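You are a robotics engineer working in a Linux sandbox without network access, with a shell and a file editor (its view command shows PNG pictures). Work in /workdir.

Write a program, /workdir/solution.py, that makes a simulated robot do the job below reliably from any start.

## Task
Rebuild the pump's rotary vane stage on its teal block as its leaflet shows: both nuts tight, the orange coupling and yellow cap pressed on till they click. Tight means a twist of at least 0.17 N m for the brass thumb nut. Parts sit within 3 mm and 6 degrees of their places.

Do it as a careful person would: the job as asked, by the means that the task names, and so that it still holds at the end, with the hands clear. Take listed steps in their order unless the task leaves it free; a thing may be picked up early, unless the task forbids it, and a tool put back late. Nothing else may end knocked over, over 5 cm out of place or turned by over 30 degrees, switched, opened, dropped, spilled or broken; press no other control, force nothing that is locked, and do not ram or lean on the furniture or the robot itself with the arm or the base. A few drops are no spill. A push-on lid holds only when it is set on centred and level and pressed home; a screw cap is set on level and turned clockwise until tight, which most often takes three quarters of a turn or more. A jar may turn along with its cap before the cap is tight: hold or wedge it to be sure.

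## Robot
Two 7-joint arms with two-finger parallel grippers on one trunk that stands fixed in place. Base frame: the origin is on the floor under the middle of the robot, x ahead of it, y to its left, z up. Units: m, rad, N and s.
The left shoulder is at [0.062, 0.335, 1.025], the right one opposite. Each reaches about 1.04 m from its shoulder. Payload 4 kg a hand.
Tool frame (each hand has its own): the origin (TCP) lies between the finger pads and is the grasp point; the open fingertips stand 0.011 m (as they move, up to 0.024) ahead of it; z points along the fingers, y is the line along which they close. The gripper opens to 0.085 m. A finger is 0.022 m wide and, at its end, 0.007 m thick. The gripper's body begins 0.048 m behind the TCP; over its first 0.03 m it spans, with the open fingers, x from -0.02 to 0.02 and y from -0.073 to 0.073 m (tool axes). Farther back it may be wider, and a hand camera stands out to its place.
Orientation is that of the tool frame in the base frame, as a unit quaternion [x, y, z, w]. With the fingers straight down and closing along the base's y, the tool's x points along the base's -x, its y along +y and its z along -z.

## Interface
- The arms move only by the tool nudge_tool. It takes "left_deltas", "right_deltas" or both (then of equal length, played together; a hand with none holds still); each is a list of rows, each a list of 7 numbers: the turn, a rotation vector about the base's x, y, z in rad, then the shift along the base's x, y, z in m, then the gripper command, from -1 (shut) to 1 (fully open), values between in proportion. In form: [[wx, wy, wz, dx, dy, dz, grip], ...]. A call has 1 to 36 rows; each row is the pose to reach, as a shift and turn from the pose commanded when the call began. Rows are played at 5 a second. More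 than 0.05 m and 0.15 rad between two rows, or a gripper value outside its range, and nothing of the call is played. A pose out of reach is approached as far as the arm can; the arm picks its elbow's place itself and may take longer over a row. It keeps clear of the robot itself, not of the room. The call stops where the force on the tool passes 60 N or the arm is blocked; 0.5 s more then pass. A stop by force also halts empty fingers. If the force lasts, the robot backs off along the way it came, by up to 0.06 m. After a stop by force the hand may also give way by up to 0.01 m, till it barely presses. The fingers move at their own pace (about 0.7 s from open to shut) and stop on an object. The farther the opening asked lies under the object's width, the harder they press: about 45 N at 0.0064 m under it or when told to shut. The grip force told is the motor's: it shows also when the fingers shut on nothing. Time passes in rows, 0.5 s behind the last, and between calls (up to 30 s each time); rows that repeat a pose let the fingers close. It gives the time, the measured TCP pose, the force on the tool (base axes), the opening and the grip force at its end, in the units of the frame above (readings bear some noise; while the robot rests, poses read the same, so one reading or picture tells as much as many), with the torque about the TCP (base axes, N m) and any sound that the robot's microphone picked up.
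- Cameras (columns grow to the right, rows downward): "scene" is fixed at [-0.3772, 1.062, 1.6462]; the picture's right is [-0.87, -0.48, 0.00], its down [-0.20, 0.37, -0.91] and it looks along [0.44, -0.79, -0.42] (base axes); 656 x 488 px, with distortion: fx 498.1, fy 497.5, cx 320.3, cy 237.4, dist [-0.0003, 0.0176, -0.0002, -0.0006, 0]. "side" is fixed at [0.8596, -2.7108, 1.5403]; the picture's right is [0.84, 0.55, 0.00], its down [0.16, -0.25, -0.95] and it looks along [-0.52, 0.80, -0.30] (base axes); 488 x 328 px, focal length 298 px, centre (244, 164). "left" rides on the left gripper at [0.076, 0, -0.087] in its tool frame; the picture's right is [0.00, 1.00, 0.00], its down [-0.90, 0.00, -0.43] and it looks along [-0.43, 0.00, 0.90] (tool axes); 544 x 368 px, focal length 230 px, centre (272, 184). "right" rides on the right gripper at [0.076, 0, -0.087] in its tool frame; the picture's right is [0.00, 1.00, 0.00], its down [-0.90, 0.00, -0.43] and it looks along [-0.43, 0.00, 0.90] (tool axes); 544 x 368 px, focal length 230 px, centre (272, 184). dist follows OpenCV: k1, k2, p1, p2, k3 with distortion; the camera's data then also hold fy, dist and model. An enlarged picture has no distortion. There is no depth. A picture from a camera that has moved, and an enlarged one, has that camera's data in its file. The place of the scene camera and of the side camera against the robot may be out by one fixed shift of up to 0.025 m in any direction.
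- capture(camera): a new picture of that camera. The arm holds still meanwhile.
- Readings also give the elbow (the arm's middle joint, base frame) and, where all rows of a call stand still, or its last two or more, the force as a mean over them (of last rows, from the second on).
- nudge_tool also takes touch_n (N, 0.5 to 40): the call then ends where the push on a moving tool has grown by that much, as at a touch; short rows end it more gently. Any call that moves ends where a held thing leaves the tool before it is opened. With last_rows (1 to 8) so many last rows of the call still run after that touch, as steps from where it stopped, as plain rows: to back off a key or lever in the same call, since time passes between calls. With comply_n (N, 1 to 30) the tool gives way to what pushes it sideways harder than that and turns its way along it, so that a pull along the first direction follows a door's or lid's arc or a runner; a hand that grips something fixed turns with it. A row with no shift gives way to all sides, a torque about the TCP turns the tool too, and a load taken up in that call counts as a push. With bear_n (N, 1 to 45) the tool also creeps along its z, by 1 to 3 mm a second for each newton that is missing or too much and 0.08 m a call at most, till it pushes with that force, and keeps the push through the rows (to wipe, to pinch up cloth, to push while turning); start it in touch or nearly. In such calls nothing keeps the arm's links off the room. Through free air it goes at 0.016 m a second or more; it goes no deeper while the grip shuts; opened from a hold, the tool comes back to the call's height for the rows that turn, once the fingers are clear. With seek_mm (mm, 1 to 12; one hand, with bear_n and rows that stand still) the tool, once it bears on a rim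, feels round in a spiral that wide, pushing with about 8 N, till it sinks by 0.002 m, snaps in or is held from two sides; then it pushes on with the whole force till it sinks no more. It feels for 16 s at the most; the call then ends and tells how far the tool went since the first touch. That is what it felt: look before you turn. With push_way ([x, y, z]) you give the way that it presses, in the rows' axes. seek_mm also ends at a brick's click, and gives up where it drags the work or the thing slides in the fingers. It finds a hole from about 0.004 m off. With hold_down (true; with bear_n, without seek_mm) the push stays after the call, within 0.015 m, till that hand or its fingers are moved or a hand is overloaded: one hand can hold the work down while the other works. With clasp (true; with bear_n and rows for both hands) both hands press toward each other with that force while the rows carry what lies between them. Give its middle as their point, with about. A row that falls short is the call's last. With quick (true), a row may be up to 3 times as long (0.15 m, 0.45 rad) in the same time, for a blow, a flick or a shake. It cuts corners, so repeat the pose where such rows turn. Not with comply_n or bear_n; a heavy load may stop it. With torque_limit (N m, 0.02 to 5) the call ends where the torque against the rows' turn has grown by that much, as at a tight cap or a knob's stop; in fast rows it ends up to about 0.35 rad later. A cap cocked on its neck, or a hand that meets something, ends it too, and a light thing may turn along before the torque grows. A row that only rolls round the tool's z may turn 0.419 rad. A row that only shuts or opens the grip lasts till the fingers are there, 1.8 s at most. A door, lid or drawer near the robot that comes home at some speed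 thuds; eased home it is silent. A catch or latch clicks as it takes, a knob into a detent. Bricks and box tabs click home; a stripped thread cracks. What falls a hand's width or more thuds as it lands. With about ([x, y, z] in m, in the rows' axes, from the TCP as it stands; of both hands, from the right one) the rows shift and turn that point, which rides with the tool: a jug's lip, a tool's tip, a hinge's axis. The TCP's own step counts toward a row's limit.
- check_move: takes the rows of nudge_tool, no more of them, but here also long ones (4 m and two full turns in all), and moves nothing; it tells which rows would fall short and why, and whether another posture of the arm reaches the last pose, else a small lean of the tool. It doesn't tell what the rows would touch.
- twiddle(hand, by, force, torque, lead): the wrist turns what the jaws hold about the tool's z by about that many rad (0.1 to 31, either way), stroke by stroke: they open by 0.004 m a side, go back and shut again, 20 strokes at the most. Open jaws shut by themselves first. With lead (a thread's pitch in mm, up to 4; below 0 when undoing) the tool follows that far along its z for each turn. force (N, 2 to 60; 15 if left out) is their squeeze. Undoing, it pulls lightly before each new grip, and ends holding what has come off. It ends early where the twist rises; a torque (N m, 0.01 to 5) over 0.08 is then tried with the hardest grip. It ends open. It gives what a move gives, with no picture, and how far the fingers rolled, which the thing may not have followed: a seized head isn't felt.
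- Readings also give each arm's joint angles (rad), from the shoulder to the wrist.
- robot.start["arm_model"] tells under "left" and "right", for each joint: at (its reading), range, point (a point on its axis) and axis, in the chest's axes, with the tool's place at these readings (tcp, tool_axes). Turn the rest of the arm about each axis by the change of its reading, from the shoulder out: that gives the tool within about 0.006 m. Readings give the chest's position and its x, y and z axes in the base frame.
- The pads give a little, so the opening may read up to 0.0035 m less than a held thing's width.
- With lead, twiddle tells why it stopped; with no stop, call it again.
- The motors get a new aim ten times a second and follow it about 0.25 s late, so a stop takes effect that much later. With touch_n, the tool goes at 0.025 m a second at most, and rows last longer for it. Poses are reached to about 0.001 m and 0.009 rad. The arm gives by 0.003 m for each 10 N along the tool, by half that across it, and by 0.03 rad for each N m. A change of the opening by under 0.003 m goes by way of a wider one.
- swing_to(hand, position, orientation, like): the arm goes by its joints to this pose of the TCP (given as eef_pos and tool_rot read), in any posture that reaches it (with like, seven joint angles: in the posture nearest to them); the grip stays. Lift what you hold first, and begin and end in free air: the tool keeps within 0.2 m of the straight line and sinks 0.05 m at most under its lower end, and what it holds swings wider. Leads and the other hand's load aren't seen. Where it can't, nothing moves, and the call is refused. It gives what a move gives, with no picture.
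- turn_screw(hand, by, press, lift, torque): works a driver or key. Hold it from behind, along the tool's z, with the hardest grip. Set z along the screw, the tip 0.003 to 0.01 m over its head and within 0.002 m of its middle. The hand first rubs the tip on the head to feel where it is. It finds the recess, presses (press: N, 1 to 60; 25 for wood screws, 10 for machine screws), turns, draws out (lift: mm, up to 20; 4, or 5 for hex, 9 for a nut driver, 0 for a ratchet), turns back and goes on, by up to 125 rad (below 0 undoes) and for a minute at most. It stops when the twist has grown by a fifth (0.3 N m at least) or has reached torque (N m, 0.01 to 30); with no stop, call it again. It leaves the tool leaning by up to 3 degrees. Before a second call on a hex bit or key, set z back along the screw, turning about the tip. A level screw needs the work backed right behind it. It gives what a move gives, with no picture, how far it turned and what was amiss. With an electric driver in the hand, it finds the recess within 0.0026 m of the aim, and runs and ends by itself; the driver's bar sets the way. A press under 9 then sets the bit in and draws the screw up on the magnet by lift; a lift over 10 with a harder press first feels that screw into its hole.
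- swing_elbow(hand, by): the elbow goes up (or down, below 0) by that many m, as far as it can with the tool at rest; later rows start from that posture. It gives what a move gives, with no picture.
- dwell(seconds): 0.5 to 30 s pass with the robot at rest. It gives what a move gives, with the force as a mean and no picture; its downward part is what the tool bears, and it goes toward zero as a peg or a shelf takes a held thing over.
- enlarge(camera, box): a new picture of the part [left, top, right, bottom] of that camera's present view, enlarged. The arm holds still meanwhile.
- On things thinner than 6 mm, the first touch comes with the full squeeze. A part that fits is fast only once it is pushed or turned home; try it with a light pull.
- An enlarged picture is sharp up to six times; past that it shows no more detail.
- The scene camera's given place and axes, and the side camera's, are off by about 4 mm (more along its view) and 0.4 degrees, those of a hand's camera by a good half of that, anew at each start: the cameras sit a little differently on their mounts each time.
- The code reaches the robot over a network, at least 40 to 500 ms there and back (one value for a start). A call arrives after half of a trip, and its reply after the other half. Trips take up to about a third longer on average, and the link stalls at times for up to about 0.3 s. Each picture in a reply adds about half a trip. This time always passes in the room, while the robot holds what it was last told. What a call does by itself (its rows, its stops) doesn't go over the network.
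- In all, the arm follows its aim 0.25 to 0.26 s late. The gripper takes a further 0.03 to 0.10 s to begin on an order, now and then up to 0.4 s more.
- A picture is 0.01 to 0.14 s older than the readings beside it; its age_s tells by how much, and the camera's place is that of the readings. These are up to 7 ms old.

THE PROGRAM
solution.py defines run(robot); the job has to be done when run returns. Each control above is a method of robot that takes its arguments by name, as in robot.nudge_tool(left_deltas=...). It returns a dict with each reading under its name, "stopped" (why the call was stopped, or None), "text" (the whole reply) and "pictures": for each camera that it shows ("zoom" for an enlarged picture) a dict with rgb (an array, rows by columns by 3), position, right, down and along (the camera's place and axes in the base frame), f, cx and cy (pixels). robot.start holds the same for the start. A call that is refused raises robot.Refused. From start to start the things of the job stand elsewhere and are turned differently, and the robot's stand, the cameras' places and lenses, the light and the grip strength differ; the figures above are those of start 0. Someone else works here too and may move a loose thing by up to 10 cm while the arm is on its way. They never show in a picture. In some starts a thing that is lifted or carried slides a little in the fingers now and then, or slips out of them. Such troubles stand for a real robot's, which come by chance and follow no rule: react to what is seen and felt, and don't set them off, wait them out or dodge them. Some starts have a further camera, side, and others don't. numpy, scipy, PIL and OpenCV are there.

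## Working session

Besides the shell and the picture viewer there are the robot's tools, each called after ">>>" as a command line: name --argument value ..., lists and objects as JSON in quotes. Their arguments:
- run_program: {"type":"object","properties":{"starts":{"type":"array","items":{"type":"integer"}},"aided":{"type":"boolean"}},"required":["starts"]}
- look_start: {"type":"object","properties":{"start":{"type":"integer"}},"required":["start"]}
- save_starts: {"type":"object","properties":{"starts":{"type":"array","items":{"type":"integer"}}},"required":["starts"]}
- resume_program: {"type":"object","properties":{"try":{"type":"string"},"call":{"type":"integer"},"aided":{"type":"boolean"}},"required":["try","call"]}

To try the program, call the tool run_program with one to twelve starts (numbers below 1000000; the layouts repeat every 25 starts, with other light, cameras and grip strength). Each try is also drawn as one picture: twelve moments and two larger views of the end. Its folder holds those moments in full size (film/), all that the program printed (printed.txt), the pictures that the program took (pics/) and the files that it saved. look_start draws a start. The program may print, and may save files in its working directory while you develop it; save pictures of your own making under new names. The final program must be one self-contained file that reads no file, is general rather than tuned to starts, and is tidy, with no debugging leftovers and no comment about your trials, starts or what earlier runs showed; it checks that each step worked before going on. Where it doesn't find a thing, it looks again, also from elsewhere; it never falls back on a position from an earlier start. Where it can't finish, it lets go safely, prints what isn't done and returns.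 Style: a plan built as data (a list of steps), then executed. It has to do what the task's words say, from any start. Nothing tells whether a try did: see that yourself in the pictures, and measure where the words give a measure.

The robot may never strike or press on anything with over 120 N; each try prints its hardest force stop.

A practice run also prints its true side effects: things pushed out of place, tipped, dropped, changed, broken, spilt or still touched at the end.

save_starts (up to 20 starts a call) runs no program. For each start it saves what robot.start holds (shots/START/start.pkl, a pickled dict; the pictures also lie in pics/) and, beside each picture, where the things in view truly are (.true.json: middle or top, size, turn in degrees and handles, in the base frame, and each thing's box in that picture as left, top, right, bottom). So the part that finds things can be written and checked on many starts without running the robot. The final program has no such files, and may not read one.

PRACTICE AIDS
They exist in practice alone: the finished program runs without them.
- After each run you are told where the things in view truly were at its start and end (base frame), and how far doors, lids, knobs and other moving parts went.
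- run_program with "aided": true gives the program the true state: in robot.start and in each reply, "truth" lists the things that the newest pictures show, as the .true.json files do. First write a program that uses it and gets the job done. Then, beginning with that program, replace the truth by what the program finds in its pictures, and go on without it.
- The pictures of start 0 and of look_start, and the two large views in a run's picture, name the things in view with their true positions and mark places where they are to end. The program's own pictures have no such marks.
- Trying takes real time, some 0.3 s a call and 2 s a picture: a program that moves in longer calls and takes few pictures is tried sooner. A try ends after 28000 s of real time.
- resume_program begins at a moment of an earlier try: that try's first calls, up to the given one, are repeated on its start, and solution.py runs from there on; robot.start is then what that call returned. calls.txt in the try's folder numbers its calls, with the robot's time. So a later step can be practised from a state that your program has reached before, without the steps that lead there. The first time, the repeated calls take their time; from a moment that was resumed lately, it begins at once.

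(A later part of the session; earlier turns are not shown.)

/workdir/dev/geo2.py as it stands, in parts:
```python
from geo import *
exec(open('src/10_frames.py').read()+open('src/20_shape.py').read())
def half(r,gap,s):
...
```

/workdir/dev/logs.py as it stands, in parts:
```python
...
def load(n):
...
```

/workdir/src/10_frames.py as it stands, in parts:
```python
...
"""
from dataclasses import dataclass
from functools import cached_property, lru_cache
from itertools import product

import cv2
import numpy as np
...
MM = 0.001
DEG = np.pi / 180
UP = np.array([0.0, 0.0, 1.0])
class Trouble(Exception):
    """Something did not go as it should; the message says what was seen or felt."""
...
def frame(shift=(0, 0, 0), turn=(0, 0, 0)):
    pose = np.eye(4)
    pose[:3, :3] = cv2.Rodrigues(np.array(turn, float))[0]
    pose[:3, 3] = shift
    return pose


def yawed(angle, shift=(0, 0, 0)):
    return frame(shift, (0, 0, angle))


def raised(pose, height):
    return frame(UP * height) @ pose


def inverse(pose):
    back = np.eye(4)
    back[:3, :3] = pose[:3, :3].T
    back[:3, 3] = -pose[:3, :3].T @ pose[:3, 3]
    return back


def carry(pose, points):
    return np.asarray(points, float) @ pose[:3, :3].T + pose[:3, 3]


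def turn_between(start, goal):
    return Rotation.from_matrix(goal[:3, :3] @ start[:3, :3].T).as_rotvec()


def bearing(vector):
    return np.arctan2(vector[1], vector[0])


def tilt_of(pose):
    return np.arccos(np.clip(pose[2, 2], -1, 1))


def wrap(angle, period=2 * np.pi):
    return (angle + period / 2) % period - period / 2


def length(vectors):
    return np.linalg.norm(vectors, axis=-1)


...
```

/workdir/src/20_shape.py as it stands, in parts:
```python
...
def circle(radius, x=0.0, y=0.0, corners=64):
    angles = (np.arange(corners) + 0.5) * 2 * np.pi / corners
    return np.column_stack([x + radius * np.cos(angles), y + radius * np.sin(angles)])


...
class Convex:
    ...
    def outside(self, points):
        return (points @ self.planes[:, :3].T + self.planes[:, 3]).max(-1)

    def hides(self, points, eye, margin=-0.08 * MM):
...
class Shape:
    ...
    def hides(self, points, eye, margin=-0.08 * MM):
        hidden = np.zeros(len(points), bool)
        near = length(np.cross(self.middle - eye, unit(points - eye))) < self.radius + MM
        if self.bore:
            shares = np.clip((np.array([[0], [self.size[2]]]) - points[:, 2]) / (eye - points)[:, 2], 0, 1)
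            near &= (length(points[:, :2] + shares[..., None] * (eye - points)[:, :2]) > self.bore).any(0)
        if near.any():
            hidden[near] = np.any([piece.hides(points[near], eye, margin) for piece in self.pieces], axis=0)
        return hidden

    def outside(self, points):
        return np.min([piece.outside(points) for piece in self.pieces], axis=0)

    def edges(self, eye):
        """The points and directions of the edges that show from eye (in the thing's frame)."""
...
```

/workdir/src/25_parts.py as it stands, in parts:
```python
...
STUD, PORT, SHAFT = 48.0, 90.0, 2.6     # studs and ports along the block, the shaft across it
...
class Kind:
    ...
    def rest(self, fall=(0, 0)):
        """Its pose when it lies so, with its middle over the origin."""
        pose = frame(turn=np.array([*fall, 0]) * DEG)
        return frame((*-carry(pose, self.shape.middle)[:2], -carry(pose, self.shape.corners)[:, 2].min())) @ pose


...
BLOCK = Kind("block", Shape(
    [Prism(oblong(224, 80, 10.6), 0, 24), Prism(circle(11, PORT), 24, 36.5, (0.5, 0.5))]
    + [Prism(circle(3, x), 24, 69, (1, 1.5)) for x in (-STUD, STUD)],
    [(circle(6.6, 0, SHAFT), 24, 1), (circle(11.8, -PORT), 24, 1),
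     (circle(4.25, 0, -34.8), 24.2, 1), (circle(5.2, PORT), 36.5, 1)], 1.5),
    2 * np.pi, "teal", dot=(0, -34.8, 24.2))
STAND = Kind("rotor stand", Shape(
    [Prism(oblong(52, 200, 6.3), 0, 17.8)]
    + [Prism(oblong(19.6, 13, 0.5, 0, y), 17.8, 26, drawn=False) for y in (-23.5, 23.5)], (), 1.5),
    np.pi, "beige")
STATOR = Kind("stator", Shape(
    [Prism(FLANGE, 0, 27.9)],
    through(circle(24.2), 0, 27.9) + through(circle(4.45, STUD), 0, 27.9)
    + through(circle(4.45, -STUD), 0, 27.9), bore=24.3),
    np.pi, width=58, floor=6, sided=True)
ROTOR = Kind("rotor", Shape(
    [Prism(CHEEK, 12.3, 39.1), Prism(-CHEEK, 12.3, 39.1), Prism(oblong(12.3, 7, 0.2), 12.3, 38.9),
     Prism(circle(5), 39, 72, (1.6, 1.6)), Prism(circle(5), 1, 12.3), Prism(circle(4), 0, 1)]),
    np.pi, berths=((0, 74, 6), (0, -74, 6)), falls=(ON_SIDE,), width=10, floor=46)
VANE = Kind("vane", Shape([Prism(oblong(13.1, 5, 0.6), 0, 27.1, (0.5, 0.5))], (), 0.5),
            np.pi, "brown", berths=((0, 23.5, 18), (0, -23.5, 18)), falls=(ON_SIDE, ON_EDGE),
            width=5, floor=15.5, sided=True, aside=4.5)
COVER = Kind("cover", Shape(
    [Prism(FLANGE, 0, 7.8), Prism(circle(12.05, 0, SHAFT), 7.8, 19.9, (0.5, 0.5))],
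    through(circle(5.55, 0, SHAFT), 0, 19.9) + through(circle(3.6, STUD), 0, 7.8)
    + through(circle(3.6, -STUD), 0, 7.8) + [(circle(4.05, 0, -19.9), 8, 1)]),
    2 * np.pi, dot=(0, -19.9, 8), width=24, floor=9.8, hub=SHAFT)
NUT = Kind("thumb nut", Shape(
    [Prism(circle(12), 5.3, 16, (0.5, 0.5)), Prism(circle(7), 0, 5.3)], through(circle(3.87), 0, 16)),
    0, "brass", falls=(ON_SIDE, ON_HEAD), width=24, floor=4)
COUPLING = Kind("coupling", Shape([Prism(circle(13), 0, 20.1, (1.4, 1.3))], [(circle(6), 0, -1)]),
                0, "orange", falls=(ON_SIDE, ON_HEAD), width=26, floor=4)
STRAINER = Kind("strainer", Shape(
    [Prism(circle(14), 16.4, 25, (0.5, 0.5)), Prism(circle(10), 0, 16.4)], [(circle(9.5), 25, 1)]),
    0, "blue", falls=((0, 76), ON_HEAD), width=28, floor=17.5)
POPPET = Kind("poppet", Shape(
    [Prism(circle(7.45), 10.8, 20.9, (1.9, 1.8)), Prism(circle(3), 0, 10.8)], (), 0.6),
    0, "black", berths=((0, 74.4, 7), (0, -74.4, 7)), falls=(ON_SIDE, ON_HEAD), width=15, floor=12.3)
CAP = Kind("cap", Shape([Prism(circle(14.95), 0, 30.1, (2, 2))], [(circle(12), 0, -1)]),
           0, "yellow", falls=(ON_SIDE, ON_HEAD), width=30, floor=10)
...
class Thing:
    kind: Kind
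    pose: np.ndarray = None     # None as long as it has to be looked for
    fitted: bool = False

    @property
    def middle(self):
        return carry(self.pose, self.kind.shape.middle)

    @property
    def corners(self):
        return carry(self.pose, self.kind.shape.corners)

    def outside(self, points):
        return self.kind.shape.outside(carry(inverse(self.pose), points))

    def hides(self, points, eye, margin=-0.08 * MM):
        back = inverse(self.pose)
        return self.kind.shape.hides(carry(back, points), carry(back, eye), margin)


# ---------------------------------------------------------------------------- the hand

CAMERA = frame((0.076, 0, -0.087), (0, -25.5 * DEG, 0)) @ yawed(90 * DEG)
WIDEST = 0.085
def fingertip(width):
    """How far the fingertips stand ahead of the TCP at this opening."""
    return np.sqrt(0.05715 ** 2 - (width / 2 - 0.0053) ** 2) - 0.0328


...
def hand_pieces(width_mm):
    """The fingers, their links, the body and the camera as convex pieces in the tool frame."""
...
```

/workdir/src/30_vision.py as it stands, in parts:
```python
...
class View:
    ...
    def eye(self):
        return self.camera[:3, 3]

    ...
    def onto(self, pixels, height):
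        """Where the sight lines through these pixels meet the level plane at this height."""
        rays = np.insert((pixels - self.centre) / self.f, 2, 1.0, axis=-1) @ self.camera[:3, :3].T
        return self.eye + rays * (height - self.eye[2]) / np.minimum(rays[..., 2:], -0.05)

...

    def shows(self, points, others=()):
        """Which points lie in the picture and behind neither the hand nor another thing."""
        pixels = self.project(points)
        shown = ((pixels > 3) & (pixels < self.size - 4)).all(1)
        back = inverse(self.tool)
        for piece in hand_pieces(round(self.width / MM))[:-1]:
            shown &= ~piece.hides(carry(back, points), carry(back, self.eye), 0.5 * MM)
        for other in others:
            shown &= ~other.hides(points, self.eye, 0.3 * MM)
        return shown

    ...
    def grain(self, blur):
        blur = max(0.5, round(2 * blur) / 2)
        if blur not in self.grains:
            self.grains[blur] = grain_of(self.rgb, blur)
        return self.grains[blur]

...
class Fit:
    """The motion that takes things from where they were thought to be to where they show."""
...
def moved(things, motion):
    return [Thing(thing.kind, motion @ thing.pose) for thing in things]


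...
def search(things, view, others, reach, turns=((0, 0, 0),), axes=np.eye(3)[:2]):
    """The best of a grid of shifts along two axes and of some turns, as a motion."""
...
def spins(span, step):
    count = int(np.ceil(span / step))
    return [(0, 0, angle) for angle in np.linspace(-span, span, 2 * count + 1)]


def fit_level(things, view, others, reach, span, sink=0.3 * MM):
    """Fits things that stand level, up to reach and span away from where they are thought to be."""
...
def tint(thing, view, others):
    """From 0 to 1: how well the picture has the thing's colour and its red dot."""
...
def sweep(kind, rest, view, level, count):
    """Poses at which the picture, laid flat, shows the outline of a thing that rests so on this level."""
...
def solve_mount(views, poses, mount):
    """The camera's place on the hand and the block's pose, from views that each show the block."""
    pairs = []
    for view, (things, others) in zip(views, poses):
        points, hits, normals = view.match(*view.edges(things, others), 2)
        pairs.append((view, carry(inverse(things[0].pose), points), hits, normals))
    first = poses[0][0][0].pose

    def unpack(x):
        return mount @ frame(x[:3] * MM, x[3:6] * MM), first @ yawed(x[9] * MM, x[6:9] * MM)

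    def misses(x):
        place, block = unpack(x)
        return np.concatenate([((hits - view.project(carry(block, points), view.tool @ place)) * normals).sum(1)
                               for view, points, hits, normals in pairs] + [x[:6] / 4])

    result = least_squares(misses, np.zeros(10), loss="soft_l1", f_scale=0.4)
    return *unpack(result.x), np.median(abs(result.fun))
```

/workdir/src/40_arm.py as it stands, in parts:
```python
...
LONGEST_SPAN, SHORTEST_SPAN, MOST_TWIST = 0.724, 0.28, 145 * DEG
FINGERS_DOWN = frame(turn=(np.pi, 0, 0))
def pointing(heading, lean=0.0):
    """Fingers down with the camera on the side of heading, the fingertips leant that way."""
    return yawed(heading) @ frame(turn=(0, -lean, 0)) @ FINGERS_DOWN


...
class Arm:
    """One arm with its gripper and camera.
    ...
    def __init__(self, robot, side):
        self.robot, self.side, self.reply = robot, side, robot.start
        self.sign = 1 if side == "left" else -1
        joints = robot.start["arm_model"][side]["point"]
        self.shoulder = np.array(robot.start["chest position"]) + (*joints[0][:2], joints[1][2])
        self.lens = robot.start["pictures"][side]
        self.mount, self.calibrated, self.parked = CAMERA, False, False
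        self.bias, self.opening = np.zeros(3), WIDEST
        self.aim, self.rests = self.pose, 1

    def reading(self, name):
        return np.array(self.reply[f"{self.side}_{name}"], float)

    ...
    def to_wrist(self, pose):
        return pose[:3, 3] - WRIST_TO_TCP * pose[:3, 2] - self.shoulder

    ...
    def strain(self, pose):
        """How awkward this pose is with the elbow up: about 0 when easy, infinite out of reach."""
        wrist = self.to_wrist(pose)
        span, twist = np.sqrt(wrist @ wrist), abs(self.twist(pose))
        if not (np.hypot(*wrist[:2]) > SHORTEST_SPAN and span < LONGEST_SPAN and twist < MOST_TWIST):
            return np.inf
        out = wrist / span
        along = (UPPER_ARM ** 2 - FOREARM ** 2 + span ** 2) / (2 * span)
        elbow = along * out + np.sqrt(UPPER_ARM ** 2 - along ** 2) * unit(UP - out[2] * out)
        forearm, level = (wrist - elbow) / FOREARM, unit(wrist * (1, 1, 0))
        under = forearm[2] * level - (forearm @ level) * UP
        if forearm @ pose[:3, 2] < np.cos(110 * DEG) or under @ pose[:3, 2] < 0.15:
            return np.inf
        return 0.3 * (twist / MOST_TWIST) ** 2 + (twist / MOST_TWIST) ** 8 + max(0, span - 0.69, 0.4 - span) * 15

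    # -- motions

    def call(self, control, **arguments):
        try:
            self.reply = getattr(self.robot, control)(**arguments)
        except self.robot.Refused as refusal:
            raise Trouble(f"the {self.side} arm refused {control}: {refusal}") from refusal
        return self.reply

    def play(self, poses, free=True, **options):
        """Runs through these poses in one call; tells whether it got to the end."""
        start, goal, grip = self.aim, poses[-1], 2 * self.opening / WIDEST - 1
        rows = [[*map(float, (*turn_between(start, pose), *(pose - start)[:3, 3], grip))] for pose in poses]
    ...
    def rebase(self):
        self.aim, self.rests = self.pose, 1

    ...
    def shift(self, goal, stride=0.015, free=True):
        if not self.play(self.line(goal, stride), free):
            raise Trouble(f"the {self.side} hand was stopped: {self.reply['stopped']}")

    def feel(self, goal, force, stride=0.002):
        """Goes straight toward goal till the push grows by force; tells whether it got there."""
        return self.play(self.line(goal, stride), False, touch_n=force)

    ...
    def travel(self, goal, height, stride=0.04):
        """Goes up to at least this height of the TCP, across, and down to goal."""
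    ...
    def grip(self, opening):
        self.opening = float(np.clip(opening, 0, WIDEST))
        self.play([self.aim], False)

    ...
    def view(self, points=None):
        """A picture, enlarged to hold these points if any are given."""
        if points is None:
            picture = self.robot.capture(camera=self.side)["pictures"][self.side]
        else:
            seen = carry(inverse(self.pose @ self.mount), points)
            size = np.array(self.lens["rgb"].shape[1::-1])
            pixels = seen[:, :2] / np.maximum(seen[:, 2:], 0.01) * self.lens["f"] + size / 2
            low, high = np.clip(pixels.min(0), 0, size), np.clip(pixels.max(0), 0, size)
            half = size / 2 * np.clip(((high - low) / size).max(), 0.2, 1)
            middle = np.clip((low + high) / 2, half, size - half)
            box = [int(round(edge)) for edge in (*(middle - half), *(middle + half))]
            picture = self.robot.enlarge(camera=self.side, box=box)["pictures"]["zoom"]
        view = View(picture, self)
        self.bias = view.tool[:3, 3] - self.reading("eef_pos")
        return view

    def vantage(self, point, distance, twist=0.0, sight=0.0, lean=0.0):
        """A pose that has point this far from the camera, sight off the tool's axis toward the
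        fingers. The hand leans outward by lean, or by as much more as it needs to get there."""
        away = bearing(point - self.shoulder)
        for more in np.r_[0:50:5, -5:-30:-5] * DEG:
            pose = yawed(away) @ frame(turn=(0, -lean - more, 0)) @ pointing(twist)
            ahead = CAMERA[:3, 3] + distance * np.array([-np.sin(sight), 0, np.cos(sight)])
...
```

```bash
cd /workdir && python - <<'EOF'
p='src/20_shape.py'; s=open(p).read()
s=s.replace("< self.radius + MM\n","< self.radius + margin + MM\n")
open(p,'w').write(s)

p='src/40_arm.py'; s=open(p).read()
s=s.replace('''        self.bias, self.opening = np.zeros(3), WIDEST
''','''        self.bias, self.opening, self.clicks = np.zeros(3), WIDEST, 0
        self.load, self.hold = None, None       # the thing that it holds, and its pose in the tool frame
''')
s=s.replace('''            raise Trouble(f"the {self.side} arm refused {control}: {refusal}") from refusal
        return self.reply
''','''            raise Trouble(f"the {self.side} arm refused {control}: {refusal}") from refusal
        self.clicks += any(sound in str(self.reply.get("heard")) for sound in ("snap", "click"))
        if self.load:
            self.load.pose = self.pose @ self.hold
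        return self.reply
''')
s=s.replace('''    # -- motions
''','''    def drawn_in(self, pose, spare=0.0):
        """The pose, shifted level by as much as it takes to bring it into reach."""
        wrist = self.to_wrist(pose)
        out, most = length(wrist[:2]), np.sqrt(max((LONGEST_SPAN + spare) ** 2 - wrist[2] ** 2, 0.1))
        return frame(wrist * (1, 1, 0) * (np.clip(out, SHORTEST_SPAN - 0.02, most) / out - 1)) @ pose

    def hang(self, *poses):
        """How far the hand and its load reach below the TCP in these poses and between them."""
        corners = [piece.corners for piece in hand_pieces(0)]
        corners += [carry(self.hold, self.load.kind.shape.corners)] if self.load else []
        return max((np.vstack(corners) @ -pose[2, :3]).max() for pose in (FINGERS_DOWN, *poses))

    # -- motions
''')
s=s.replace('''            wrist = self.to_wrist(pose)
            out = length(wrist[:2])
            most = np.sqrt(max((LONGEST_SPAN + 0.003) ** 2 - wrist[2] ** 2, 0.1))
            pose[:2, 3] += wrist[:2] * (np.clip(out, SHORTEST_SPAN - 0.02, most) / out - 1)
            poses.append(pose)
''','''            poses.append(self.drawn_in(pose, 0.004))
''')
s=s.replace('''        self.bias = view.tool[:3, 3] - self.reading("eef_pos")
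        return view
''','''        self.bias = view.tool[:3, 3] - self.reading("eef_pos")
        if self.load:
            self.load.pose = view.tool @ self.hold
        return view

    def close_up(self, things, margin):
        corners = np.vstack([thing.corners for thing in things])
        return self.view(np.vstack([corners + (x, y, 0) for x in (-margin, margin) for y in (-margin, margin)]))
''')
open(p,'w').write(s)
EOF
rm src/50_job.py
cat > src/50_bench.py <<'EOF'

# ---------------------------------------------------------------------------- finding things

GOOD_FIT = 0.7
BENCH_HEIGHTS = (0.75, 0.80, 0.70, 0.85, 0.65)      # where the block is sought till the table is measured
HEADROOM = 0.11                                     # above the table, for all that is carried across it
LOOKOUTS = ((0, 0, 0), (-0.16, 0, 0), (0.1, -0.2, 40), (0, 0.2, -40), (-0.1, -0.36, -40), (-0.1, 0.3, 40))


def seat(x, y, z):
    return frame(np.array([x, y, z]) * MM)


class Bench:
    """Where the things are, as far as the hand cameras have shown it."""

    def __init__(self, robot, kinds):
        self.arms = [Arm(robot, side) for side in ("left", "right")]
        self.block, self.stand = Thing(BLOCK), Thing(STAND)
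        self.things = [self.block, self.stand]
        self.things += [Thing(kind) for kind in sorted(kinds, key=lambda kind: -kind.shape.radius)]
        self.table = BENCH_HEIGHTS[0]
        self.ground = []                    # points at which things were seen to stand on the table
        self.clutter = np.zeros((0, 3))     # points of the table at which something unknown showed

    @property
    def assembly(self):
        return [self.block] + [thing for thing in self.things if thing.fitted]

    def known(self, *but):
        return [thing for thing in self.things if thing.pose is not None and thing not in but]

    def loose(self, kind):
        return [thing for thing in self.things if thing.kind is kind and not thing.fitted]

    @staticmethod
    def move(things, motion):
        for thing in things:
            thing.pose = motion @ thing.pose

    # -- getting about

    def park(self, arm):
        if not arm.parked:
            away = arm.sign * 35 * DEG
            place = arm.shoulder + (0.34 * np.cos(away), 0.34 * np.sin(away), 0.03)
            arm.travel(frame(place) @ pointing(away), self.table + 0.25)
            arm.parked = True

    def go_over(self, arm, goal):
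        """Takes the hand to goal, or as far above it as keeps it clear of everything on the table."""
        for other in self.arms:
            if other is not arm:
                self.park(other)
        height = self.table + HEADROOM + arm.hang(arm.aim, goal)
        arm.travel(arm.drawn_in(raised(goal, max(0, height - goal[2, 3]))), height, 0.03 if arm.load else 0.04)

    def nearest_arms(self, point):
        return sorted(self.arms, key=lambda arm: abs(length((point - arm.shoulder)[:2]) - 0.5) + 0.12 * arm.parked)

    def visit(self, point, distance, twist=0.0, sight=15 * DEG, lean=0.0, arms=None):
        """Takes a camera to where it sees point; gives its arm, or None if none gets there."""
        for arm in arms or self.nearest_arms(point):
            pose = arm.vantage(point, distance, twist, sight, lean)
            if pose is not None:
                arm.opening = arm.opening if arm.load else WIDEST
                self.go_over(arm, pose)
                return arm
        return None

    def overviews(self, centre):
        """Pictures of the table from one place after another."""
        for x, y, twist in LOOKOUTS:
            point = np.array([centre[0] + x, centre[1] + y, self.table])
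            arm = self.visit(point, 0.43, twist * DEG, 16 * DEG, 15 * DEG)
            if arm:
                yield arm.view()

    # -- looking

    def refit(self, arm, things, reach, span, sink=MM):
        """Takes a close look at things that move as one; tells whether they showed about where they were."""
        view = arm.close_up(things, reach + 3 * MM)
        fit = fit_level(things, view, self.known(*things), reach, span, sink)
        if fit.quality >= GOOD_FIT:
            self.move(things, fit.motion)
        return fit.quality >= GOOD_FIT

    def judge(self, thing, pose, view, others, reach, sink):
        """How well the thing shows near this pose, either way round, and where."""
        kind, verdicts = thing.kind, []
        riders = moved(self.assembly[1:], inverse(thing.pose)) if thing is self.block and thing.pose is not None else []
        for flip in (0, np.pi) if kind.dot else (0,):
            things = moved([Thing(kind, np.eye(4))] + riders, pose @ yawed(flip))
            fit = fit_level(things, view, others, reach, (90 if kind is ROTOR else 5) * DEG, sink)
            first, *rest = moved(things, fit.motion)
            taken = any(length(first.middle - other.middle) < 0.6 * min(kind.shape.radius, other.kind.shape.radius)
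                        for other in others)
            whole = view.shows(first.corners).mean() > 0.8 or view.arm.load
            verdicts.append((fit.quality * tint(first, view, others + rest) if whole and not taken else 0.0, first.pose))
        return max(verdicts, key=lambda verdict: verdict[0])

    def guesses(self, thing, view, others, sink):
        """Poses at which the thing may be: where it last was, in the stand, then where the picture suggests."""
        kind = thing.kind
        if thing.pose is not None:
            yield thing.pose
        if self.stand in others:
            yield from (self.stand.pose @ seat(*berth) for berth in kind.berths)
        for level in BENCH_HEIGHTS if self.block.pose is None else [self.table]:
            verdicts = [self.judge(thing, pose, view, others, 0.012, sink) for pose in sweep(kind, kind.rest(), view, level, 6)]
            yield from [pose for merit, pose in sorted(verdicts, key=lambda verdict: -verdict[0]) if merit > 0.45][:3]

    def spot(self, thing, view, others):
        """Looks for the thing in an overview and in enlargements of it; tells whether it was found."""
        sink = 0.03 if self.block.pose is None else MM
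        for guess in self.guesses(thing, view, others, sink):
            ghost = Thing(thing.kind, guess)
            if view.shows(ghost.corners).mean() > (0.3 if view.arm.load else 0.8):
                merit, pose = self.judge(thing, guess, view.arm.close_up([ghost], 0.012), others, 0.008, max(sink, 2 * MM))
                if merit >= GOOD_FIT:
                    if thing is self.block and thing.pose is not None:
                        self.move(self.assembly, pose @ inverse(thing.pose))
                    thing.pose = pose
                    self.ground.append(thing.middle[:2])
                    return True
        return False

    def find_block(self):
        hands = np.mean([arm.pose[:3, 3] for arm in self.arms], axis=0) + (0.08, 0, 0)
        for view in self.overviews(hands if self.block.pose is None else self.block.middle):
            if self.spot(self.block, view, []):
                self.table = self.block.pose[2, 3]
                return
        raise Trouble("the teal block does not show from anywhere")

    def check_block(self, arm):
        """Makes sure of the block's place from where the hand is, or else from elsewhere."""
        if not (self.refit(arm, self.assembly, 0.005, 1.5 * DEG) or self.spot(self.block, arm.view(), [])):
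            self.find_block()

    def calibrate(self, arm):
        """Finds how the camera sits on the hand from pictures of the block taken from several sides."""
        sides = [(-90, 0, 10, 0.25), (-45, 25, 22, 0.3), (0, 0, 0, 0.2), (45, -15, 20, 0.25), (90, 0, 10, 0.22)]
        views, sightings = [], []
        for twist, lean, sight, distance in sides[::-1] if arm.twist(arm.aim) > 0 else sides:
            if self.visit(self.block.middle, distance, twist * DEG, sight * DEG, lean * DEG, [arm]):
                view, others = arm.close_up(self.assembly, 0.012), self.known(*self.assembly)
                fit = fit_level(self.assembly, view, others, 0.014, 2 * DEG, 6 * MM)
                if fit.quality < 0.55:
                    self.find_block()
                    raise Trouble("the block is no longer where it was")
                views.append(view)
                sightings.append((moved(self.assembly, fit.motion), others))
        if len(views) >= 3:
            arm.mount, pose = solve_mount(views, sightings, arm.mount)
            self.move(self.assembly, pose @ inverse(self.block.pose))
            self.table = pose[2, 3]
        arm.calibrated = True

    def survey(self, kinds, centre):
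        """Looks anew for all that is loose, till things of these kinds are found; gives those that are not."""
        sure, missing = [], kinds
        for view in self.overviews(centre):
            for thing in self.things:
                if thing in sure:
                    continue
                if thing.fitted or self.spot(thing, view, sure) or thing is self.block:
                    sure = sure + [thing]
                elif thing.pose is not None and view.shows(thing.corners).mean() > 0.8:
                    thing.pose = None
            self.note_clutter(view)
            missing = list(Counter(kinds) - Counter(thing.kind for thing in sure if not thing.fitted))
            if not missing:
                break
        return missing

    def note_clutter(self, view):
        busy = length(view.grain(1.0))[::3, ::3] > 0.45
        points = view.onto(3.0 * np.argwhere(busy)[:, ::-1], self.table)
        points = points[(length(points - self.block.middle) < 0.6) & view.shows(points, self.known(), 0.012)]
        kept = self.clutter[~view.shows(self.clutter)] if len(self.clutter) else self.clutter
        self.clutter = np.vstack([kept, points])

    # -- room for the hand

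    def clearance(self, but):
        """A function that tells by how much the hand, in a pose and opened so far, clears all but one thing."""
        things = self.known(but)
        cloud = np.vstack([carry(thing.pose, thing.kind.shape.cloud) for thing in things])

        def gap(tool, opening):
            pieces = hand_pieces(round(opening / MM))
            points = carry(inverse(tool), cloud[length(cloud - tool[:3, 3]) < 0.17])
            corners = carry(tool, np.vstack([piece.corners for piece in pieces]))
            gaps = [piece.outside(points).min(initial=1.0) for piece in pieces]
            gaps += [thing.outside(corners).min() for thing in things
                     if length(thing.middle - tool[:3, 3]) < thing.kind.shape.radius + 0.17]
            return min(*gaps, corners[:, 2].min() - self.table + MM)
        return gap

    def risk(self, tool, opening):
        """A cost for the hand being low over something of unknown height."""
        near = self.clutter[length((self.clutter - tool[:3, 3])[:, :2]) < 0.17]
        for height, cost in ((0.025, 3.0), (0.07, 1.0), (0.135, 0.25)):
            points = carry(inverse(tool), near + height * UP)
            if sum((piece.outside(points) < 4 * MM).sum() for piece in hand_pieces(round(opening / MM))) > 2:
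                return cost
        return 0.0

    def free_spots(self, thing, arm):
        """Bare points of the table, between places where things stood, at which the arm works well."""
        ground = np.array(self.ground)
        spots = np.vstack([(share * ground[:, None] + (1 - share) * ground).reshape(-1, 2) for share in (0.5, 0.25)])
        spots = np.insert(np.unique(np.round(spots / 0.015) * 0.015, axis=0), 2, self.table, axis=1)
        taken = np.vstack([self.clutter] + [carry(t.pose, t.kind.shape.cloud) for t in self.known(thing)])
        room = cKDTree(taken[:, :2]).query(spots[:, :2])[0] - thing.kind.shape.radius
        room[np.any([t.outside(spots + 5 * MM * UP) < 0 for t in self.known(thing)], axis=0)] = 0
        awkward = np.maximum(0, abs(length((spots - arm.shoulder)[:, :2]) - 0.53) - 0.08)
        cost = 20 * np.maximum(0, 0.05 - room) + 8 * awkward + length(spots - thing.middle)
        return [spots[k] for k in np.argsort(cost) if room[k] > 0.02][:3]

EOF
cat > src/60_fitter.py <<'EOF'

# ---------------------------------------------------------------------------- handling things

TRIES = 6
LEANS = np.array([0, 8, -8, 16, -16, 24, -24, 32, -32, 40]) * DEG
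SPARE_TO_TAKE, SPARE_TO_LEAVE = 0.014, 0.008        # how much wider than the thing the fingers open


@dataclass
class Grasp:
    tool: np.ndarray        # the tool's pose in the thing's frame
    width: float
    cost: float


def proper_grasps(thing):
    """Ways to hold a thing from above such that the fingers stay clear of where it is to sit."""
    kind = thing.kind
    for turn, lean, side in product(np.arange(0, 360, 180 if kind.sided else 15) * DEG, LEANS,
                                    (-1, 1) if kind.aside else (0,)):
        tool = pointing(turn, lean)
        off = side * kind.aside if kind.aside else 8 * np.sin(lean)
        rise = (5 if kind.aside else 11) * abs(np.sin(lean))
        tip = carry(yawed(turn, (0, kind.hub, kind.floor)), (off, 0, rise)) * MM
        tool[:3, 3] = tip - fingertip(kind.width * MM) * tool[:3, 2]
        yield Grasp(tool, kind.width * MM, abs(lean) * (2 if lean > 0 else 3))


def alike(pose, period):
    """All the poses in which a thing with this period looks as it does in this one."""
    return [pose @ yawed(turn) for turn in np.arange(0, 2 * np.pi - 0.01, period or 15 * DEG)]


class Fitter:
    """Carries out the steps of a plan."""

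    def __init__(self, robot, plan):
        self.kinds = [step.kind for step in plan]
        self.bench = Bench(robot, self.kinds)

    def prepare(self):
        bench = self.bench
        bench.find_block()
        bench.calibrate(bench.nearest_arms(bench.block.middle)[0])
        for kind in bench.survey(self.kinds, bench.block.middle):
            print(f"Not seen so far: {kind.name}")

    # -- choosing how

    def best_goal(self, arm, hold, width, goals, short, gap, limit=np.inf):
        """Of these poses for a thing held so, the one that suits the arm best, and its cost."""
        tools = [raised(goal @ inverse(hold), short + 2 * MM) for goal in goals]
        strains = [max(arm.strain(tool), arm.strain(raised(tool, 0.055))) for tool in tools]
        best = limit, None
        for k in np.argsort(strains):
            if strains[k] >= best[0]:
                break
            room = min(gap(tools[k], width), gap(tools[k], width + SPARE_TO_LEAVE))
            if room > MM:
                cost = strains[k] + max(0, 1 - room / (3.5 * MM)) + self.bench.risk(tools[k], width)
                best = min(best, (cost, goals[k]), key=lambda pair: pair[0])
        return best

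    def choose(self, thing, grasps, goals, short=0.0):
        """The arm and grasp that serve best to bring the thing to one of goals(arm), or None."""
        gap = self.bench.clearance(thing)
        options = [(grasp.cost + 0.15 * arm.parked + 0.1 * (not arm.calibrated)
                    + max(arm.strain(thing.pose @ grasp.tool), arm.strain(raised(thing.pose @ grasp.tool, 0.055))),
                    arm, grasp) for grasp in grasps for arm in self.bench.arms]
        wanted = {arm: goals(arm) for arm in self.bench.arms}
        least, choice = np.inf, None
        for cost, arm, grasp in sorted(options, key=lambda option: option[0]):
            if cost >= least:
                break
            tool = thing.pose @ grasp.tool
            room = min(gap(raised(tool, up), grasp.width + SPARE_TO_TAKE) + spare for up, spare in ((0, MM), (0.005, 0)))
            if room > 1.5 * MM:
                cost += max(0, 1 - room / (5 * MM)) + self.bench.risk(tool, grasp.width + SPARE_TO_TAKE)
                more, goal = self.best_goal(arm, inverse(grasp.tool), grasp.width, wanted[arm], short, gap, least - cost)
                if goal is not None:
                    least, choice = cost + more, (arm, grasp)
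        return choice

    # -- taking and leaving

    def take(self, arm, thing, grasp):
        """Closes the fingers on the thing where it lies."""
        bench = self.bench
        if not arm.calibrated:
            bench.calibrate(arm)
        arm.opening = grasp.width + SPARE_TO_TAKE
        bench.go_over(arm, thing.pose @ grasp.tool)
        hover = thing.corners[:, 2].max() - (thing.pose @ grasp.tool)[2, 3] + 0.036
        for reach, span, height in ((0.009, 8 * DEG, hover), (0.003, 2 * DEG, hover - 0.008)):
            if not bench.refit(arm, [thing], reach, span):
                raise Gone(thing, "does not show where it was")
            arm.shift(raised(thing.pose @ grasp.tool, height))
        tool = thing.pose @ grasp.tool
        if not arm.feel(tool, 6, 0.005) and (arm.pose - tool)[2, 3] > 2.5 * MM:
            raise Gone(thing, "cannot be reached: the open fingers touched something")
        arm.grip(0)
        if not -3.5 * MM < arm.width - grasp.width < 2 * MM:
            found = arm.width
            arm.grip(grasp.width + SPARE_TO_TAKE)
            raise Gone(thing, f"is not between the fingers, which shut to {found / MM:.0f} mm")
        view = arm.close_up([thing], 0.006)
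        fit = fit_level([thing], view, bench.known(thing), 0.002, 2 * DEG)
        arm.load, arm.hold = thing, centred(thing.kind, inverse(view.tool) @ fit.motion @ thing.pose)

    def check_hold(self, arm):
        """Measures how the load sits in the fingers; tells whether that is as it was."""
        thing, before = arm.load, arm.hold
        if arm.width < 2 * MM:
            raise Trouble(f"the {thing.kind.name} has left the fingers")
        view, others = arm.close_up([thing], 0.01), self.bench.known(thing)
        axes = view.tool[:3, :3]
        slack = np.array([MM, 0.3 * MM, MM, 0.005, 0.03, 0.03 if thing.kind.period else 0])
        fit = refine([thing], [view], others, np.eye(4), slack, axes)
        for _ in range(2):
            turns = [axes[:, 1] * angle for angle in np.arange(-24, 25, 3) * DEG]
            slid = search([thing], view, others, 0.008, turns, axes.T[::2])
            anew = refine(moved([thing], slid), [view], others, np.eye(4), slack * (3, 1, 3, 1, 3, 1), axes)
            if anew.quality > fit.quality + 0.06:
                fit = Fit(anew.motion @ slid, anew.quality)
            break
        if fit.quality < 0.45:
            raise Trouble(f"the {thing.kind.name} does not show in the fingers as it should")
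        arm.hold = centred(thing.kind, inverse(view.tool) @ fit.motion @ thing.pose)
        corners = thing.kind.shape.corners
        return length(carry(arm.hold, corners) - carry(before, corners)).max() < 0.8 * MM

    def lift(self, arm, height):
        """Draws the load straight up, but does not pull on what is stuck."""
        goal = raised(arm.aim, height)
        if not any(arm.feel(goal, 12, 0.005) for _ in range(3)):
            raise Trouble(f"the {arm.load.kind.name} does not come up")

    def lower(self, arm, goal, short):
        """Lowers the load toward goal, till it is short of it or sticks; gives the height that is left."""
        tool, left = goal @ inverse(arm.hold), np.inf
        for force in (5, 7, 9, 9, 9, 9):
            arrived = arm.feel(raised(tool, short - MM), force, 0.003)
            before, left = left, (arm.pose - tool)[2, 3] - short
            if arrived or left < 1.2 * MM or before - left < 0.4 * MM or arm.width < 2 * MM:
                break
        return left

    def release(self, arm):
        arm.load = None
        arm.grip(arm.width + SPARE_TO_LEAVE)
        arm.shift(arm.drawn_in(raised(arm.aim, 0.045)), 0.01)

    def set_down(self, arm, goals):
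        """Puts the load on the table in one of these poses."""
        bench = self.bench
        _, goal = self.best_goal(arm, arm.hold, arm.width, goals, 0, bench.clearance(arm.load))
        if goal is None:
            raise Trouble(f"there is no place to put the {arm.load.kind.name} down")
        bench.go_over(arm, goal @ inverse(arm.hold))
        arm.shift(raised(goal @ inverse(arm.hold), 0.02))
        with suppress(Trouble):
            self.check_hold(arm)
        arm.shift(raised(goal @ inverse(arm.hold), 0.008))
        arm.feel(raised(goal @ inverse(arm.hold), -0.002), 3)
        self.release(arm)

    def on_table(self, thing, arm, fall=(0, 0)):
        return [yawed(turn, spot) @ thing.kind.rest(fall) for spot in self.bench.free_spots(thing, arm)
                for turn in np.arange(0, 360, 30) * DEG]

    def let_go(self):
        """After trouble: puts down what a hand still holds and takes the hands up."""
        for arm in self.bench.arms:
            if arm.load and arm.width < 2 * MM:
                arm.load.lose()
                arm.load = None
            elif arm.load:
                try:
                    self.lift(arm, max(0.005, self.bench.table + HEADROOM - arm.load.corners[:, 2].min()))
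                    self.set_down(arm, self.on_table(arm.load, arm))
                except Trouble as trouble:
                    print(f"  {trouble}")
                    arm.feel(raised(arm.aim, self.bench.table - arm.load.corners[:, 2].min()), 4, 0.005)
                    arm.load.lose()
                    self.release(arm)

    # -- one step

    def place_of(self, step):
        base = next(thing for thing in self.bench.assembly if thing.kind is step.base)
        return base.pose @ seat(*step.seat)

    def locate(self, kind):
        """A loose thing of this kind; it is looked for if none is known."""
        bench = self.bench
        loose = bench.loose(kind)
        if any(thing.pose is None for thing in loose):
            last = [thing.last_seen for thing in loose if thing.pose is None and thing.last_seen is not None]
            bench.survey([kind] * len(loose), last[0] if last else bench.block.middle)
        found = [thing for thing in loose if thing.pose is not None]
        if not found:
            raise Trouble(f"no {kind.name} shows from anywhere")
        return found[0]

    def fetch(self, step):
        """Takes a part up in a way that lets it be fitted; gives the arm that holds it."""
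        thing = self.locate(step.kind)
        goals = alike(self.place_of(step), step.kind.period)
        choice = self.choose(thing, proper_grasps(thing), lambda arm: goals, step.short * MM)
        if choice is None:
            choice = self.choose(thing, proper_grasps(thing), lambda arm: self.on_table(thing, arm))
            if choice is None:
                raise Gone(thing, "lies where no hand gets at it")
            self.take(choice[0], thing, choice[1])
            self.lift(choice[0], 0.022)
            self.set_down(choice[0], self.on_table(thing, choice[0]))
            raise Trouble("relay")
        self.take(choice[0], thing, choice[1])
        self.lift(choice[0], 0.022)
        return choice[0]

    def line_up(self, arm, step):
        """Brings the load just over its place; gives the pose in which it is to sit."""
        bench, entry = self.bench, step.entry * MM
        for _ in range(3):
            goals = alike(self.place_of(step), step.kind.period)
            _, goal = self.best_goal(arm, arm.hold, arm.width, goals, step.short * MM, bench.clearance(arm.load))
            if goal is None:
                break
            turn, over = inverse(self.place_of(step)) @ goal, raised(goal @ inverse(arm.hold), entry + 0.02)
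            if length((over - arm.aim)[:2, 3]) > 0.015 or length(turn_between(arm.aim, over)) > 0.3:
                bench.go_over(arm, over)
                bench.check_block(arm)
                continue
            arm.shift(over)
            self.check_hold(arm)
            if not bench.refit(arm, bench.assembly, 0.003, DEG):
                bench.check_block(arm)
                continue
            goal = self.place_of(step) @ turn
            for _ in range(3):
                for height in (0.009, 0.004):
                    arm.shift(raised(goal @ inverse(arm.hold), entry + height))
                if self.check_hold(arm):
                    arm.shift(raised(goal @ inverse(arm.hold), entry + 0.002))
                    return goal
        raise Trouble(f"the {step.kind.name} cannot be lined up with its place as it is held")

    def insert(self, arm, step):
        """Sets the load on its place. If it lands on the rim, it is lined up anew and then felt in."""
        for attempt in range(3):
            goal = self.line_up(arm, step)
            left = self.lower(arm, goal, step.short * MM)
            if left > 2.2 * MM and attempt:
                arm.play([arm.aim] * 2, False, bear_n=10, seek_mm=3, push_way=[0, 0, -1])
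                left = (arm.pose @ arm.hold - goal)[2, 3] - step.short * MM
            if left < 2.2 * MM:
                return
            print(f"  the {step.kind.name} stopped {left / MM:.0f} mm short")
            self.check_hold(arm)
            self.lift(arm, (step.entry - step.short) * MM - left + 0.012)
        raise Trouble(f"the {step.kind.name} does not go in")

    def screw_tight(self, arm):
        if tilt_of(arm.pose @ FINGERS_DOWN) > 1.5 * DEG or length(arm.hold[:2, 3]) > 1.6 * MM:
            return False
        arm.load = None
        for _ in range(5):
            reply = arm.call("twiddle", hand=arm.side, by=25, force=20, torque=TIGHTENING, lead=PITCH)
            arm.rebase()
            if reply["stopped"]:
                break
        return "torque asked" in str(reply["stopped"])

    def press_till_click(self, arm):
        for force in (12, 17, 21):
            if not arm.clicks:
                arm.play([arm.aim] * 8, False, bear_n=force, push_way=[0, 0, -1])
        return arm.clicks > 0

    def inspect(self, arm, step, thing):
        """Looks at the step's place; gives the part's pose against it, or None if it is not there."""
        bench, kind = self.bench, step.kind
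        thing.pose = self.place_of(step)
        bench.check_block(arm)
        place, others = self.place_of(step), bench.known(thing)
        ghosts = [Thing(kind, raised(place, height * MM)) for height in np.arange(0, step.entry + 2, 3)]
        view, verdicts = arm.close_up(ghosts, 0.005), []
        for ghost in ghosts:
            turns = spins(np.pi / 2, 4 * DEG) if kind is ROTOR else spins(0, 1)
            motion = search([ghost], view, others, MM, turns)
            slack = np.array([(3 if kind is VANE else 0.4) * MM, 0.4 * MM, 2 * MM, 0.01, 0.01, 0.5 if kind.period else 0])
            fit = refine([ghost], [view], others, motion, slack, place[:3, :3], (4, 3, 2, 2))
            ghost.pose = fit.motion @ ghost.pose
            verdicts.append(fit.quality * tint(ghost, view, others))
            if verdicts[-1] > 0.9:
                break
        if max(verdicts) < GOOD_FIT:
            thing.lose()
            return None
        thing.pose = ghosts[np.argmax(verdicts)].pose
        return inverse(place) @ thing.pose

    def finish(self, arm, step, thing, fastened):
        """Goes over a part that is on its place till it is seen to sit right and has been fastened."""
        kind = step.kind
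        for _ in range(4):
            if arm.load:
                fastened = fastened or step.fasten(self, arm)
                self.release(arm)
            off = self.inspect(arm, step, thing)
            if off is None:
                return False
            turn = wrap(bearing(off[:, 0]), kind.period) if kind.period else 0.0
            if fastened and abs(off[2, 3]) < 2.2 * MM and tilt_of(off) < 3 * DEG and abs(turn) < 3.5 * DEG:
                thing.pose, thing.fitted = self.place_of(step) @ yawed(turn, (*off[:2, 3], 0)), True
                return True
            goals = alike(self.place_of(step), kind.period) if kind.period else [thing.pose]
            grasps = [grasp for grasp in proper_grasps(thing) if kind is not NUT or not grasp.cost]
            choice = self.choose(thing, grasps, lambda arm: goals, step.short * MM * bool(kind.period))
            if choice is None:
                break
            arm = choice[0]
            self.take(arm, thing, choice[1])
            goal = min(alike(self.place_of(step), kind.period), key=lambda pose: length(turn_between(thing.pose, pose)))
            if off[2, 3] > (step.short + 2) * MM or abs(turn) >= 3.5 * DEG:
                self.lower(arm, goal, step.short * MM)
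        raise Trouble(f"the {kind.name} sits {off[2, 3] / MM:.0f} mm high and {abs(turn) / DEG:.0f} degrees round"
                      + ("" if fastened else ", not fastened"))

    def perform(self, step):
        bench = self.bench
        for arm in bench.arms:
            arm.clicks = 0
        for attempt in range(TRIES):
            try:
                astray = [thing for thing in bench.loose(step.kind) if attempt and (
                    thing.pose is None or length((thing.pose - self.place_of(step))[:2, 3]) < 0.004)]
                if astray:
                    arm = bench.visit(self.place_of(step)[:3, 3], 0.22, sight=25 * DEG)
                    if self.finish(arm, step, astray[0], not step.fasten):
                        return
                arm = self.fetch(step)
                self.insert(arm, step)
                if self.finish(arm, step, arm.load, not step.fasten):
                    return
                print(f"  the {step.kind.name} does not show on its place")
            except Trouble as trouble:
                print(f"  {trouble}")
                self.let_go()
        raise Trouble(f"{TRIES} tries did not do it")

EOF
cat > src/70_plan.py <<'EOF'

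# ---------------------------------------------------------------------------- the plan

TIGHTENING, PITCH = 0.25, 1.0       # N m and mm, for the thumb nuts


@dataclass
class Step:
    words: str
    kind: Kind
    base: Kind              # the thing against which its seat is given
    seat: tuple             # mm
    entry: float            # mm above the seat at which the part first meets its guide
    short: float = 0.0      # mm above the seat at which the setting-on ends
    fasten: Callable = None


PLAN = [
    Step("stator over the studs", STATOR, BLOCK, (0, 0, 24), entry=45),
    Step("rotor into the stator", ROTOR, BLOCK, (0, SHAFT, 12), entry=41),
    Step("first vane into its slot", VANE, ROTOR, (14.3, 0, 12), entry=28, short=16),
    Step("second vane into its slot", VANE, ROTOR, (-14.3, 0, 12), entry=28, short=16),
    Step("cover on, red dot to red dot", COVER, BLOCK, (0, 0, 52), entry=32),
    Step("first nut on and tight", NUT, BLOCK, (STUD, 0, 60), entry=9, short=6, fasten=Fitter.screw_tight),
    Step("second nut on and tight", NUT, BLOCK, (-STUD, 0, 60), entry=9, short=6, fasten=Fitter.screw_tight),
    Step("coupling pressed on the shaft", COUPLING, BLOCK, (0, SHAFT, 73), entry=11, short=1,
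         fasten=Fitter.press_till_click),
    Step("strainer into IN", STRAINER, BLOCK, (-PORT, 0, 8), entry=16),
    Step("poppet into OUT", POPPET, BLOCK, (PORT, 0, 26), entry=11, short=1),
    Step("cap pressed on over the poppet", CAP, BLOCK, (PORT, 0, 24), entry=24, short=1,
         fasten=Fitter.press_till_click),
]


def run(robot):
    fitter, remaining = Fitter(robot, PLAN), list(PLAN)
    try:
        fitter.prepare()
        while remaining:
            fitter.perform(remaining[0])
            print(f"Done: {remaining.pop(0).words}")
    except Trouble as trouble:
        print(f"Gave up: {trouble}")
        print("Not done: " + "; ".join(step.words for step in remaining))
    for arm in fitter.bench.arms:
        with suppress(Trouble):
            fitter.bench.park(arm)
EOF
python - <<'EOF'
p='/workdir/src/10_frames.py'; s=open(p).read()
s=s.replace('from dataclasses import','from collections import Counter\nfrom contextlib import suppress\nfrom dataclasses import').replace('from itertools import product\n','from itertools import product\nfrom typing import Callable\n')
open(p,'w').write(s)
p='/workdir/src/25_parts.py'; s=open(p).read()
s=s.replace('''    fitted: bool = False

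''','''    fitted: bool = False
    last_seen: np.ndarray = None

    def lose(self):
        if self.pose is not None:
            self.last_seen, self.pose = self.middle, None

''')
s=s.replace('''

# ---------------------------------------------------------------------------- the hand''','''

class Gone(Trouble):
    """A thing is not as it was thought to be, and has to be looked for anew."""

    def __init__(self, thing, how):
        super().__init__(f"the {thing.kind.name} {how}")
        thing.lose()


# ---------------------------------------------------------------------------- the hand''')
open(p,'w').write(s)
p='/workdir/src/30_vision.py'; s=open(p).read()
s=s.replace("    return *unpack(result.x), np.median(abs(result.fun))","    return unpack(result.x)")
s=s.replace("def shows(self, points, others=()):","def shows(self, points, others=(), margin=0.3 * MM):")
s=s.replace("carry(back, self.eye), 0.5 * MM)","carry(back, self.eye), max(0.5 * MM, margin / 3))").replace("other.hides(points, self.eye, 0.3 * MM)","other.hides(points, self.eye, margin)")
open(p,'w').write(s)
EOF
cat > dev/hooks.py <<'EOF'

# ---- development hooks
import os as _os, builtins as _bi, traceback as _tb
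np.set_printoptions(precision=2, suppress=True, linewidth=200)
_ROB=[None]; _CNT=[0]; _LOG=open('dev.txt','w'); _QUIET=[0]
def print(*a):
    r=_ROB[0]; _bi.print(f"[{r.n} t{r.t:.0f}]",*a,file=_LOG,flush=True)
def _draw(v,things,others,label):
    im=np.clip(v.rgb,0,255).astype(np.uint8).copy()
    for u in v.edges(things,others)[1]: cv2.circle(im,tuple(int(c) for c in np.round(u)),0,(0,255,0),-1)
    cv2.putText(im,f'c{_ROB[0].n} {label}',(5,20),0,0.6,(255,0,255),2)
    cv2.imwrite(f'fit_{_ROB[0].n:03d}.jpg',im[:,:,::-1],[cv2.IMWRITE_JPEG_QUALITY,88])
_refine=refine; _BEST=[-1,0]
def refine(things, views, others, motion, *a, **k):
    fit=_refine(things, views, others, motion, *a, **k)
    m=moved(things,fit.motion); n=_ROB[0].n
    if _BEST[0]!=n or fit.quality>_BEST[1]:
        _BEST[:]=n,fit.quality; _draw(views[-1],m,others,f'{things[0].kind.name} {fit.quality:.2f}')
    if not _QUIET[0]: print('      fit',things[0].kind.name,(m[0].middle-things[0].middle)/MM,turn_between(np.eye(4),fit.motion)/DEG,f'q={fit.quality:.2f} z={m[0].pose[2,3]/MM:.1f}')
    return fit
def _wrap(cls,name,after=None,quiet=False,before=None):
    if not hasattr(cls,name): return
    f=getattr(cls,name)
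    def g(*a,**k):
        b=before(*a,**k) if before else None
        _QUIET[0]+=quiet
        try: r=f(*a,**k)
        finally: _QUIET[0]-=quiet
        if after: after(r,b,*a,**k)
        return r
    setattr(cls,name,g)
def _p(T): return 'None' if T is None else f"{T[:3,3]/MM} yaw {bearing(T[:,0])/DEG:.1f} tilt {tilt_of(T)/DEG:.1f}"
_wrap(Bench,'judge',lambda r,b,s,t,p,v,*a,**k: v.f>v.arm.lens['f']*1.01 and print('    judge',t.kind.name,f'{r[0]:.2f}',_p(r[1])),True)
_wrap(Bench,'calibrate',lambda r,b,s,arm: print('  CAL',arm.side,(inverse(CAMERA)@arm.mount)[:3,3]/MM,turn_between(np.eye(4),inverse(CAMERA)@arm.mount)/MM,_p(s.block.pose)))
_wrap(Fitter,'choose',lambda r,b,s,t,*a,**k: print('  CHOOSE',t.kind.name,r and (r[0].side,f"twist {r[0].twist(t.pose@r[1].tool)/DEG:.0f} lean {180-tilt_of(t.pose@r[1].tool)/DEG:.0f}"),f'{_tm.process_time()-b:.1f}s'),before=lambda *a,**k:_tm.process_time())
_wrap(Fitter,'take',lambda r,b,s,arm,t,g: print('  TAKEN',t.kind.name,arm.width,_p(g.tool@arm.hold)))
_wrap(Fitter,'check_hold',lambda r,b,s,arm: print('    HOLD',r,(arm.hold-b)[:3,3]/MM,turn_between(b,arm.hold)/DEG,f'q={_BEST[1]:.2f}',arm.width),True,lambda s,arm: arm.hold)
_wrap(Arm,'feel',lambda r,b,arm,goal,f,*a,**k: print('      feel',f,r,(arm.pose-goal)[:3,3]/MM,arm.force))
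_wrap(Arm,'call',lambda r,b,arm,c,**k: (r.get('heard') or c=='twiddle' or 'bear_n' in k) and print('    CALL',c,k.get('bear_n',''),[l[:150] for l in r['text'].split('\n') if not l.startswith(('left','right','chest','t:'))],arm.pose[:3,3]/MM,arm.force))
_wrap(Fitter,'inspect',lambda r,b,s,arm,st,t: print('  INSPECT',t.kind.name,_p(r),f'q={_BEST[1]:.2f}'),True)
_run=run
def run(robot):
    _ROB[0]=robot=Rec(robot)
    try: _run(robot)
    except Exception: print(_tb.format_exc()); raise
    finally: print('END cpu',_tm.process_time())
EOF
cat > dev/rec.py <<'EOF'

import pickle as _pk, time as _tm
_REPLAY=None
class Rec:
    """development recorder; with _REPLAY=(folder, call) it first replays that try's replies"""
    def __init__(s, robot):
        s._r=robot; s.start=robot.start; s.Refused=robot.Refused; s.n=0; s.t=0; s._f=open('log.pkl','wb'); s.old=[]
        if _REPLAY:
            f=open(_REPLAY[0]+'/log.pkl','rb')
            for k in range(_REPLAY[1]+1): s.old.append(_pk.load(f))
            s.start=s._get()
        s._put('start',{},s.start)
    def _get(s,name='start'):
        e=s.old.pop(0); assert e[1]==name,(e[0],e[1],name); r=e[3]
        for v in r.get('pictures',{}).values(): v['rgb']=cv2.imdecode(v['png'],1)[:,:,::-1].copy()
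        return r
    def _put(s,name,kw,r):
        q=dict(r); q['pictures']={k:{**{a:b for a,b in v.items() if a!='rgb'},'png':v['png'] if 'png' in v else cv2.imencode('.png',np.asarray(v['rgb'],np.uint8)[:,:,::-1])[1]} for k,v in r.get('pictures',{}).items()}
        _pk.dump((s.n,name,kw,q),s._f); s._f.flush()
    def __getattr__(s,name):
        def call(**kw):
            r=s._get(name) if s.old else getattr(s._r,name)(**kw)
            s.n+=1; s._put(name,kw,r); s.t=r.get('t',s.t); return r
        return call
EOF
df -h /workdir | tail -1; du -sh runs/008*
```

```text
/dev/vda        252G  1.7G   80G   3% /
19M	runs/008_start5
```

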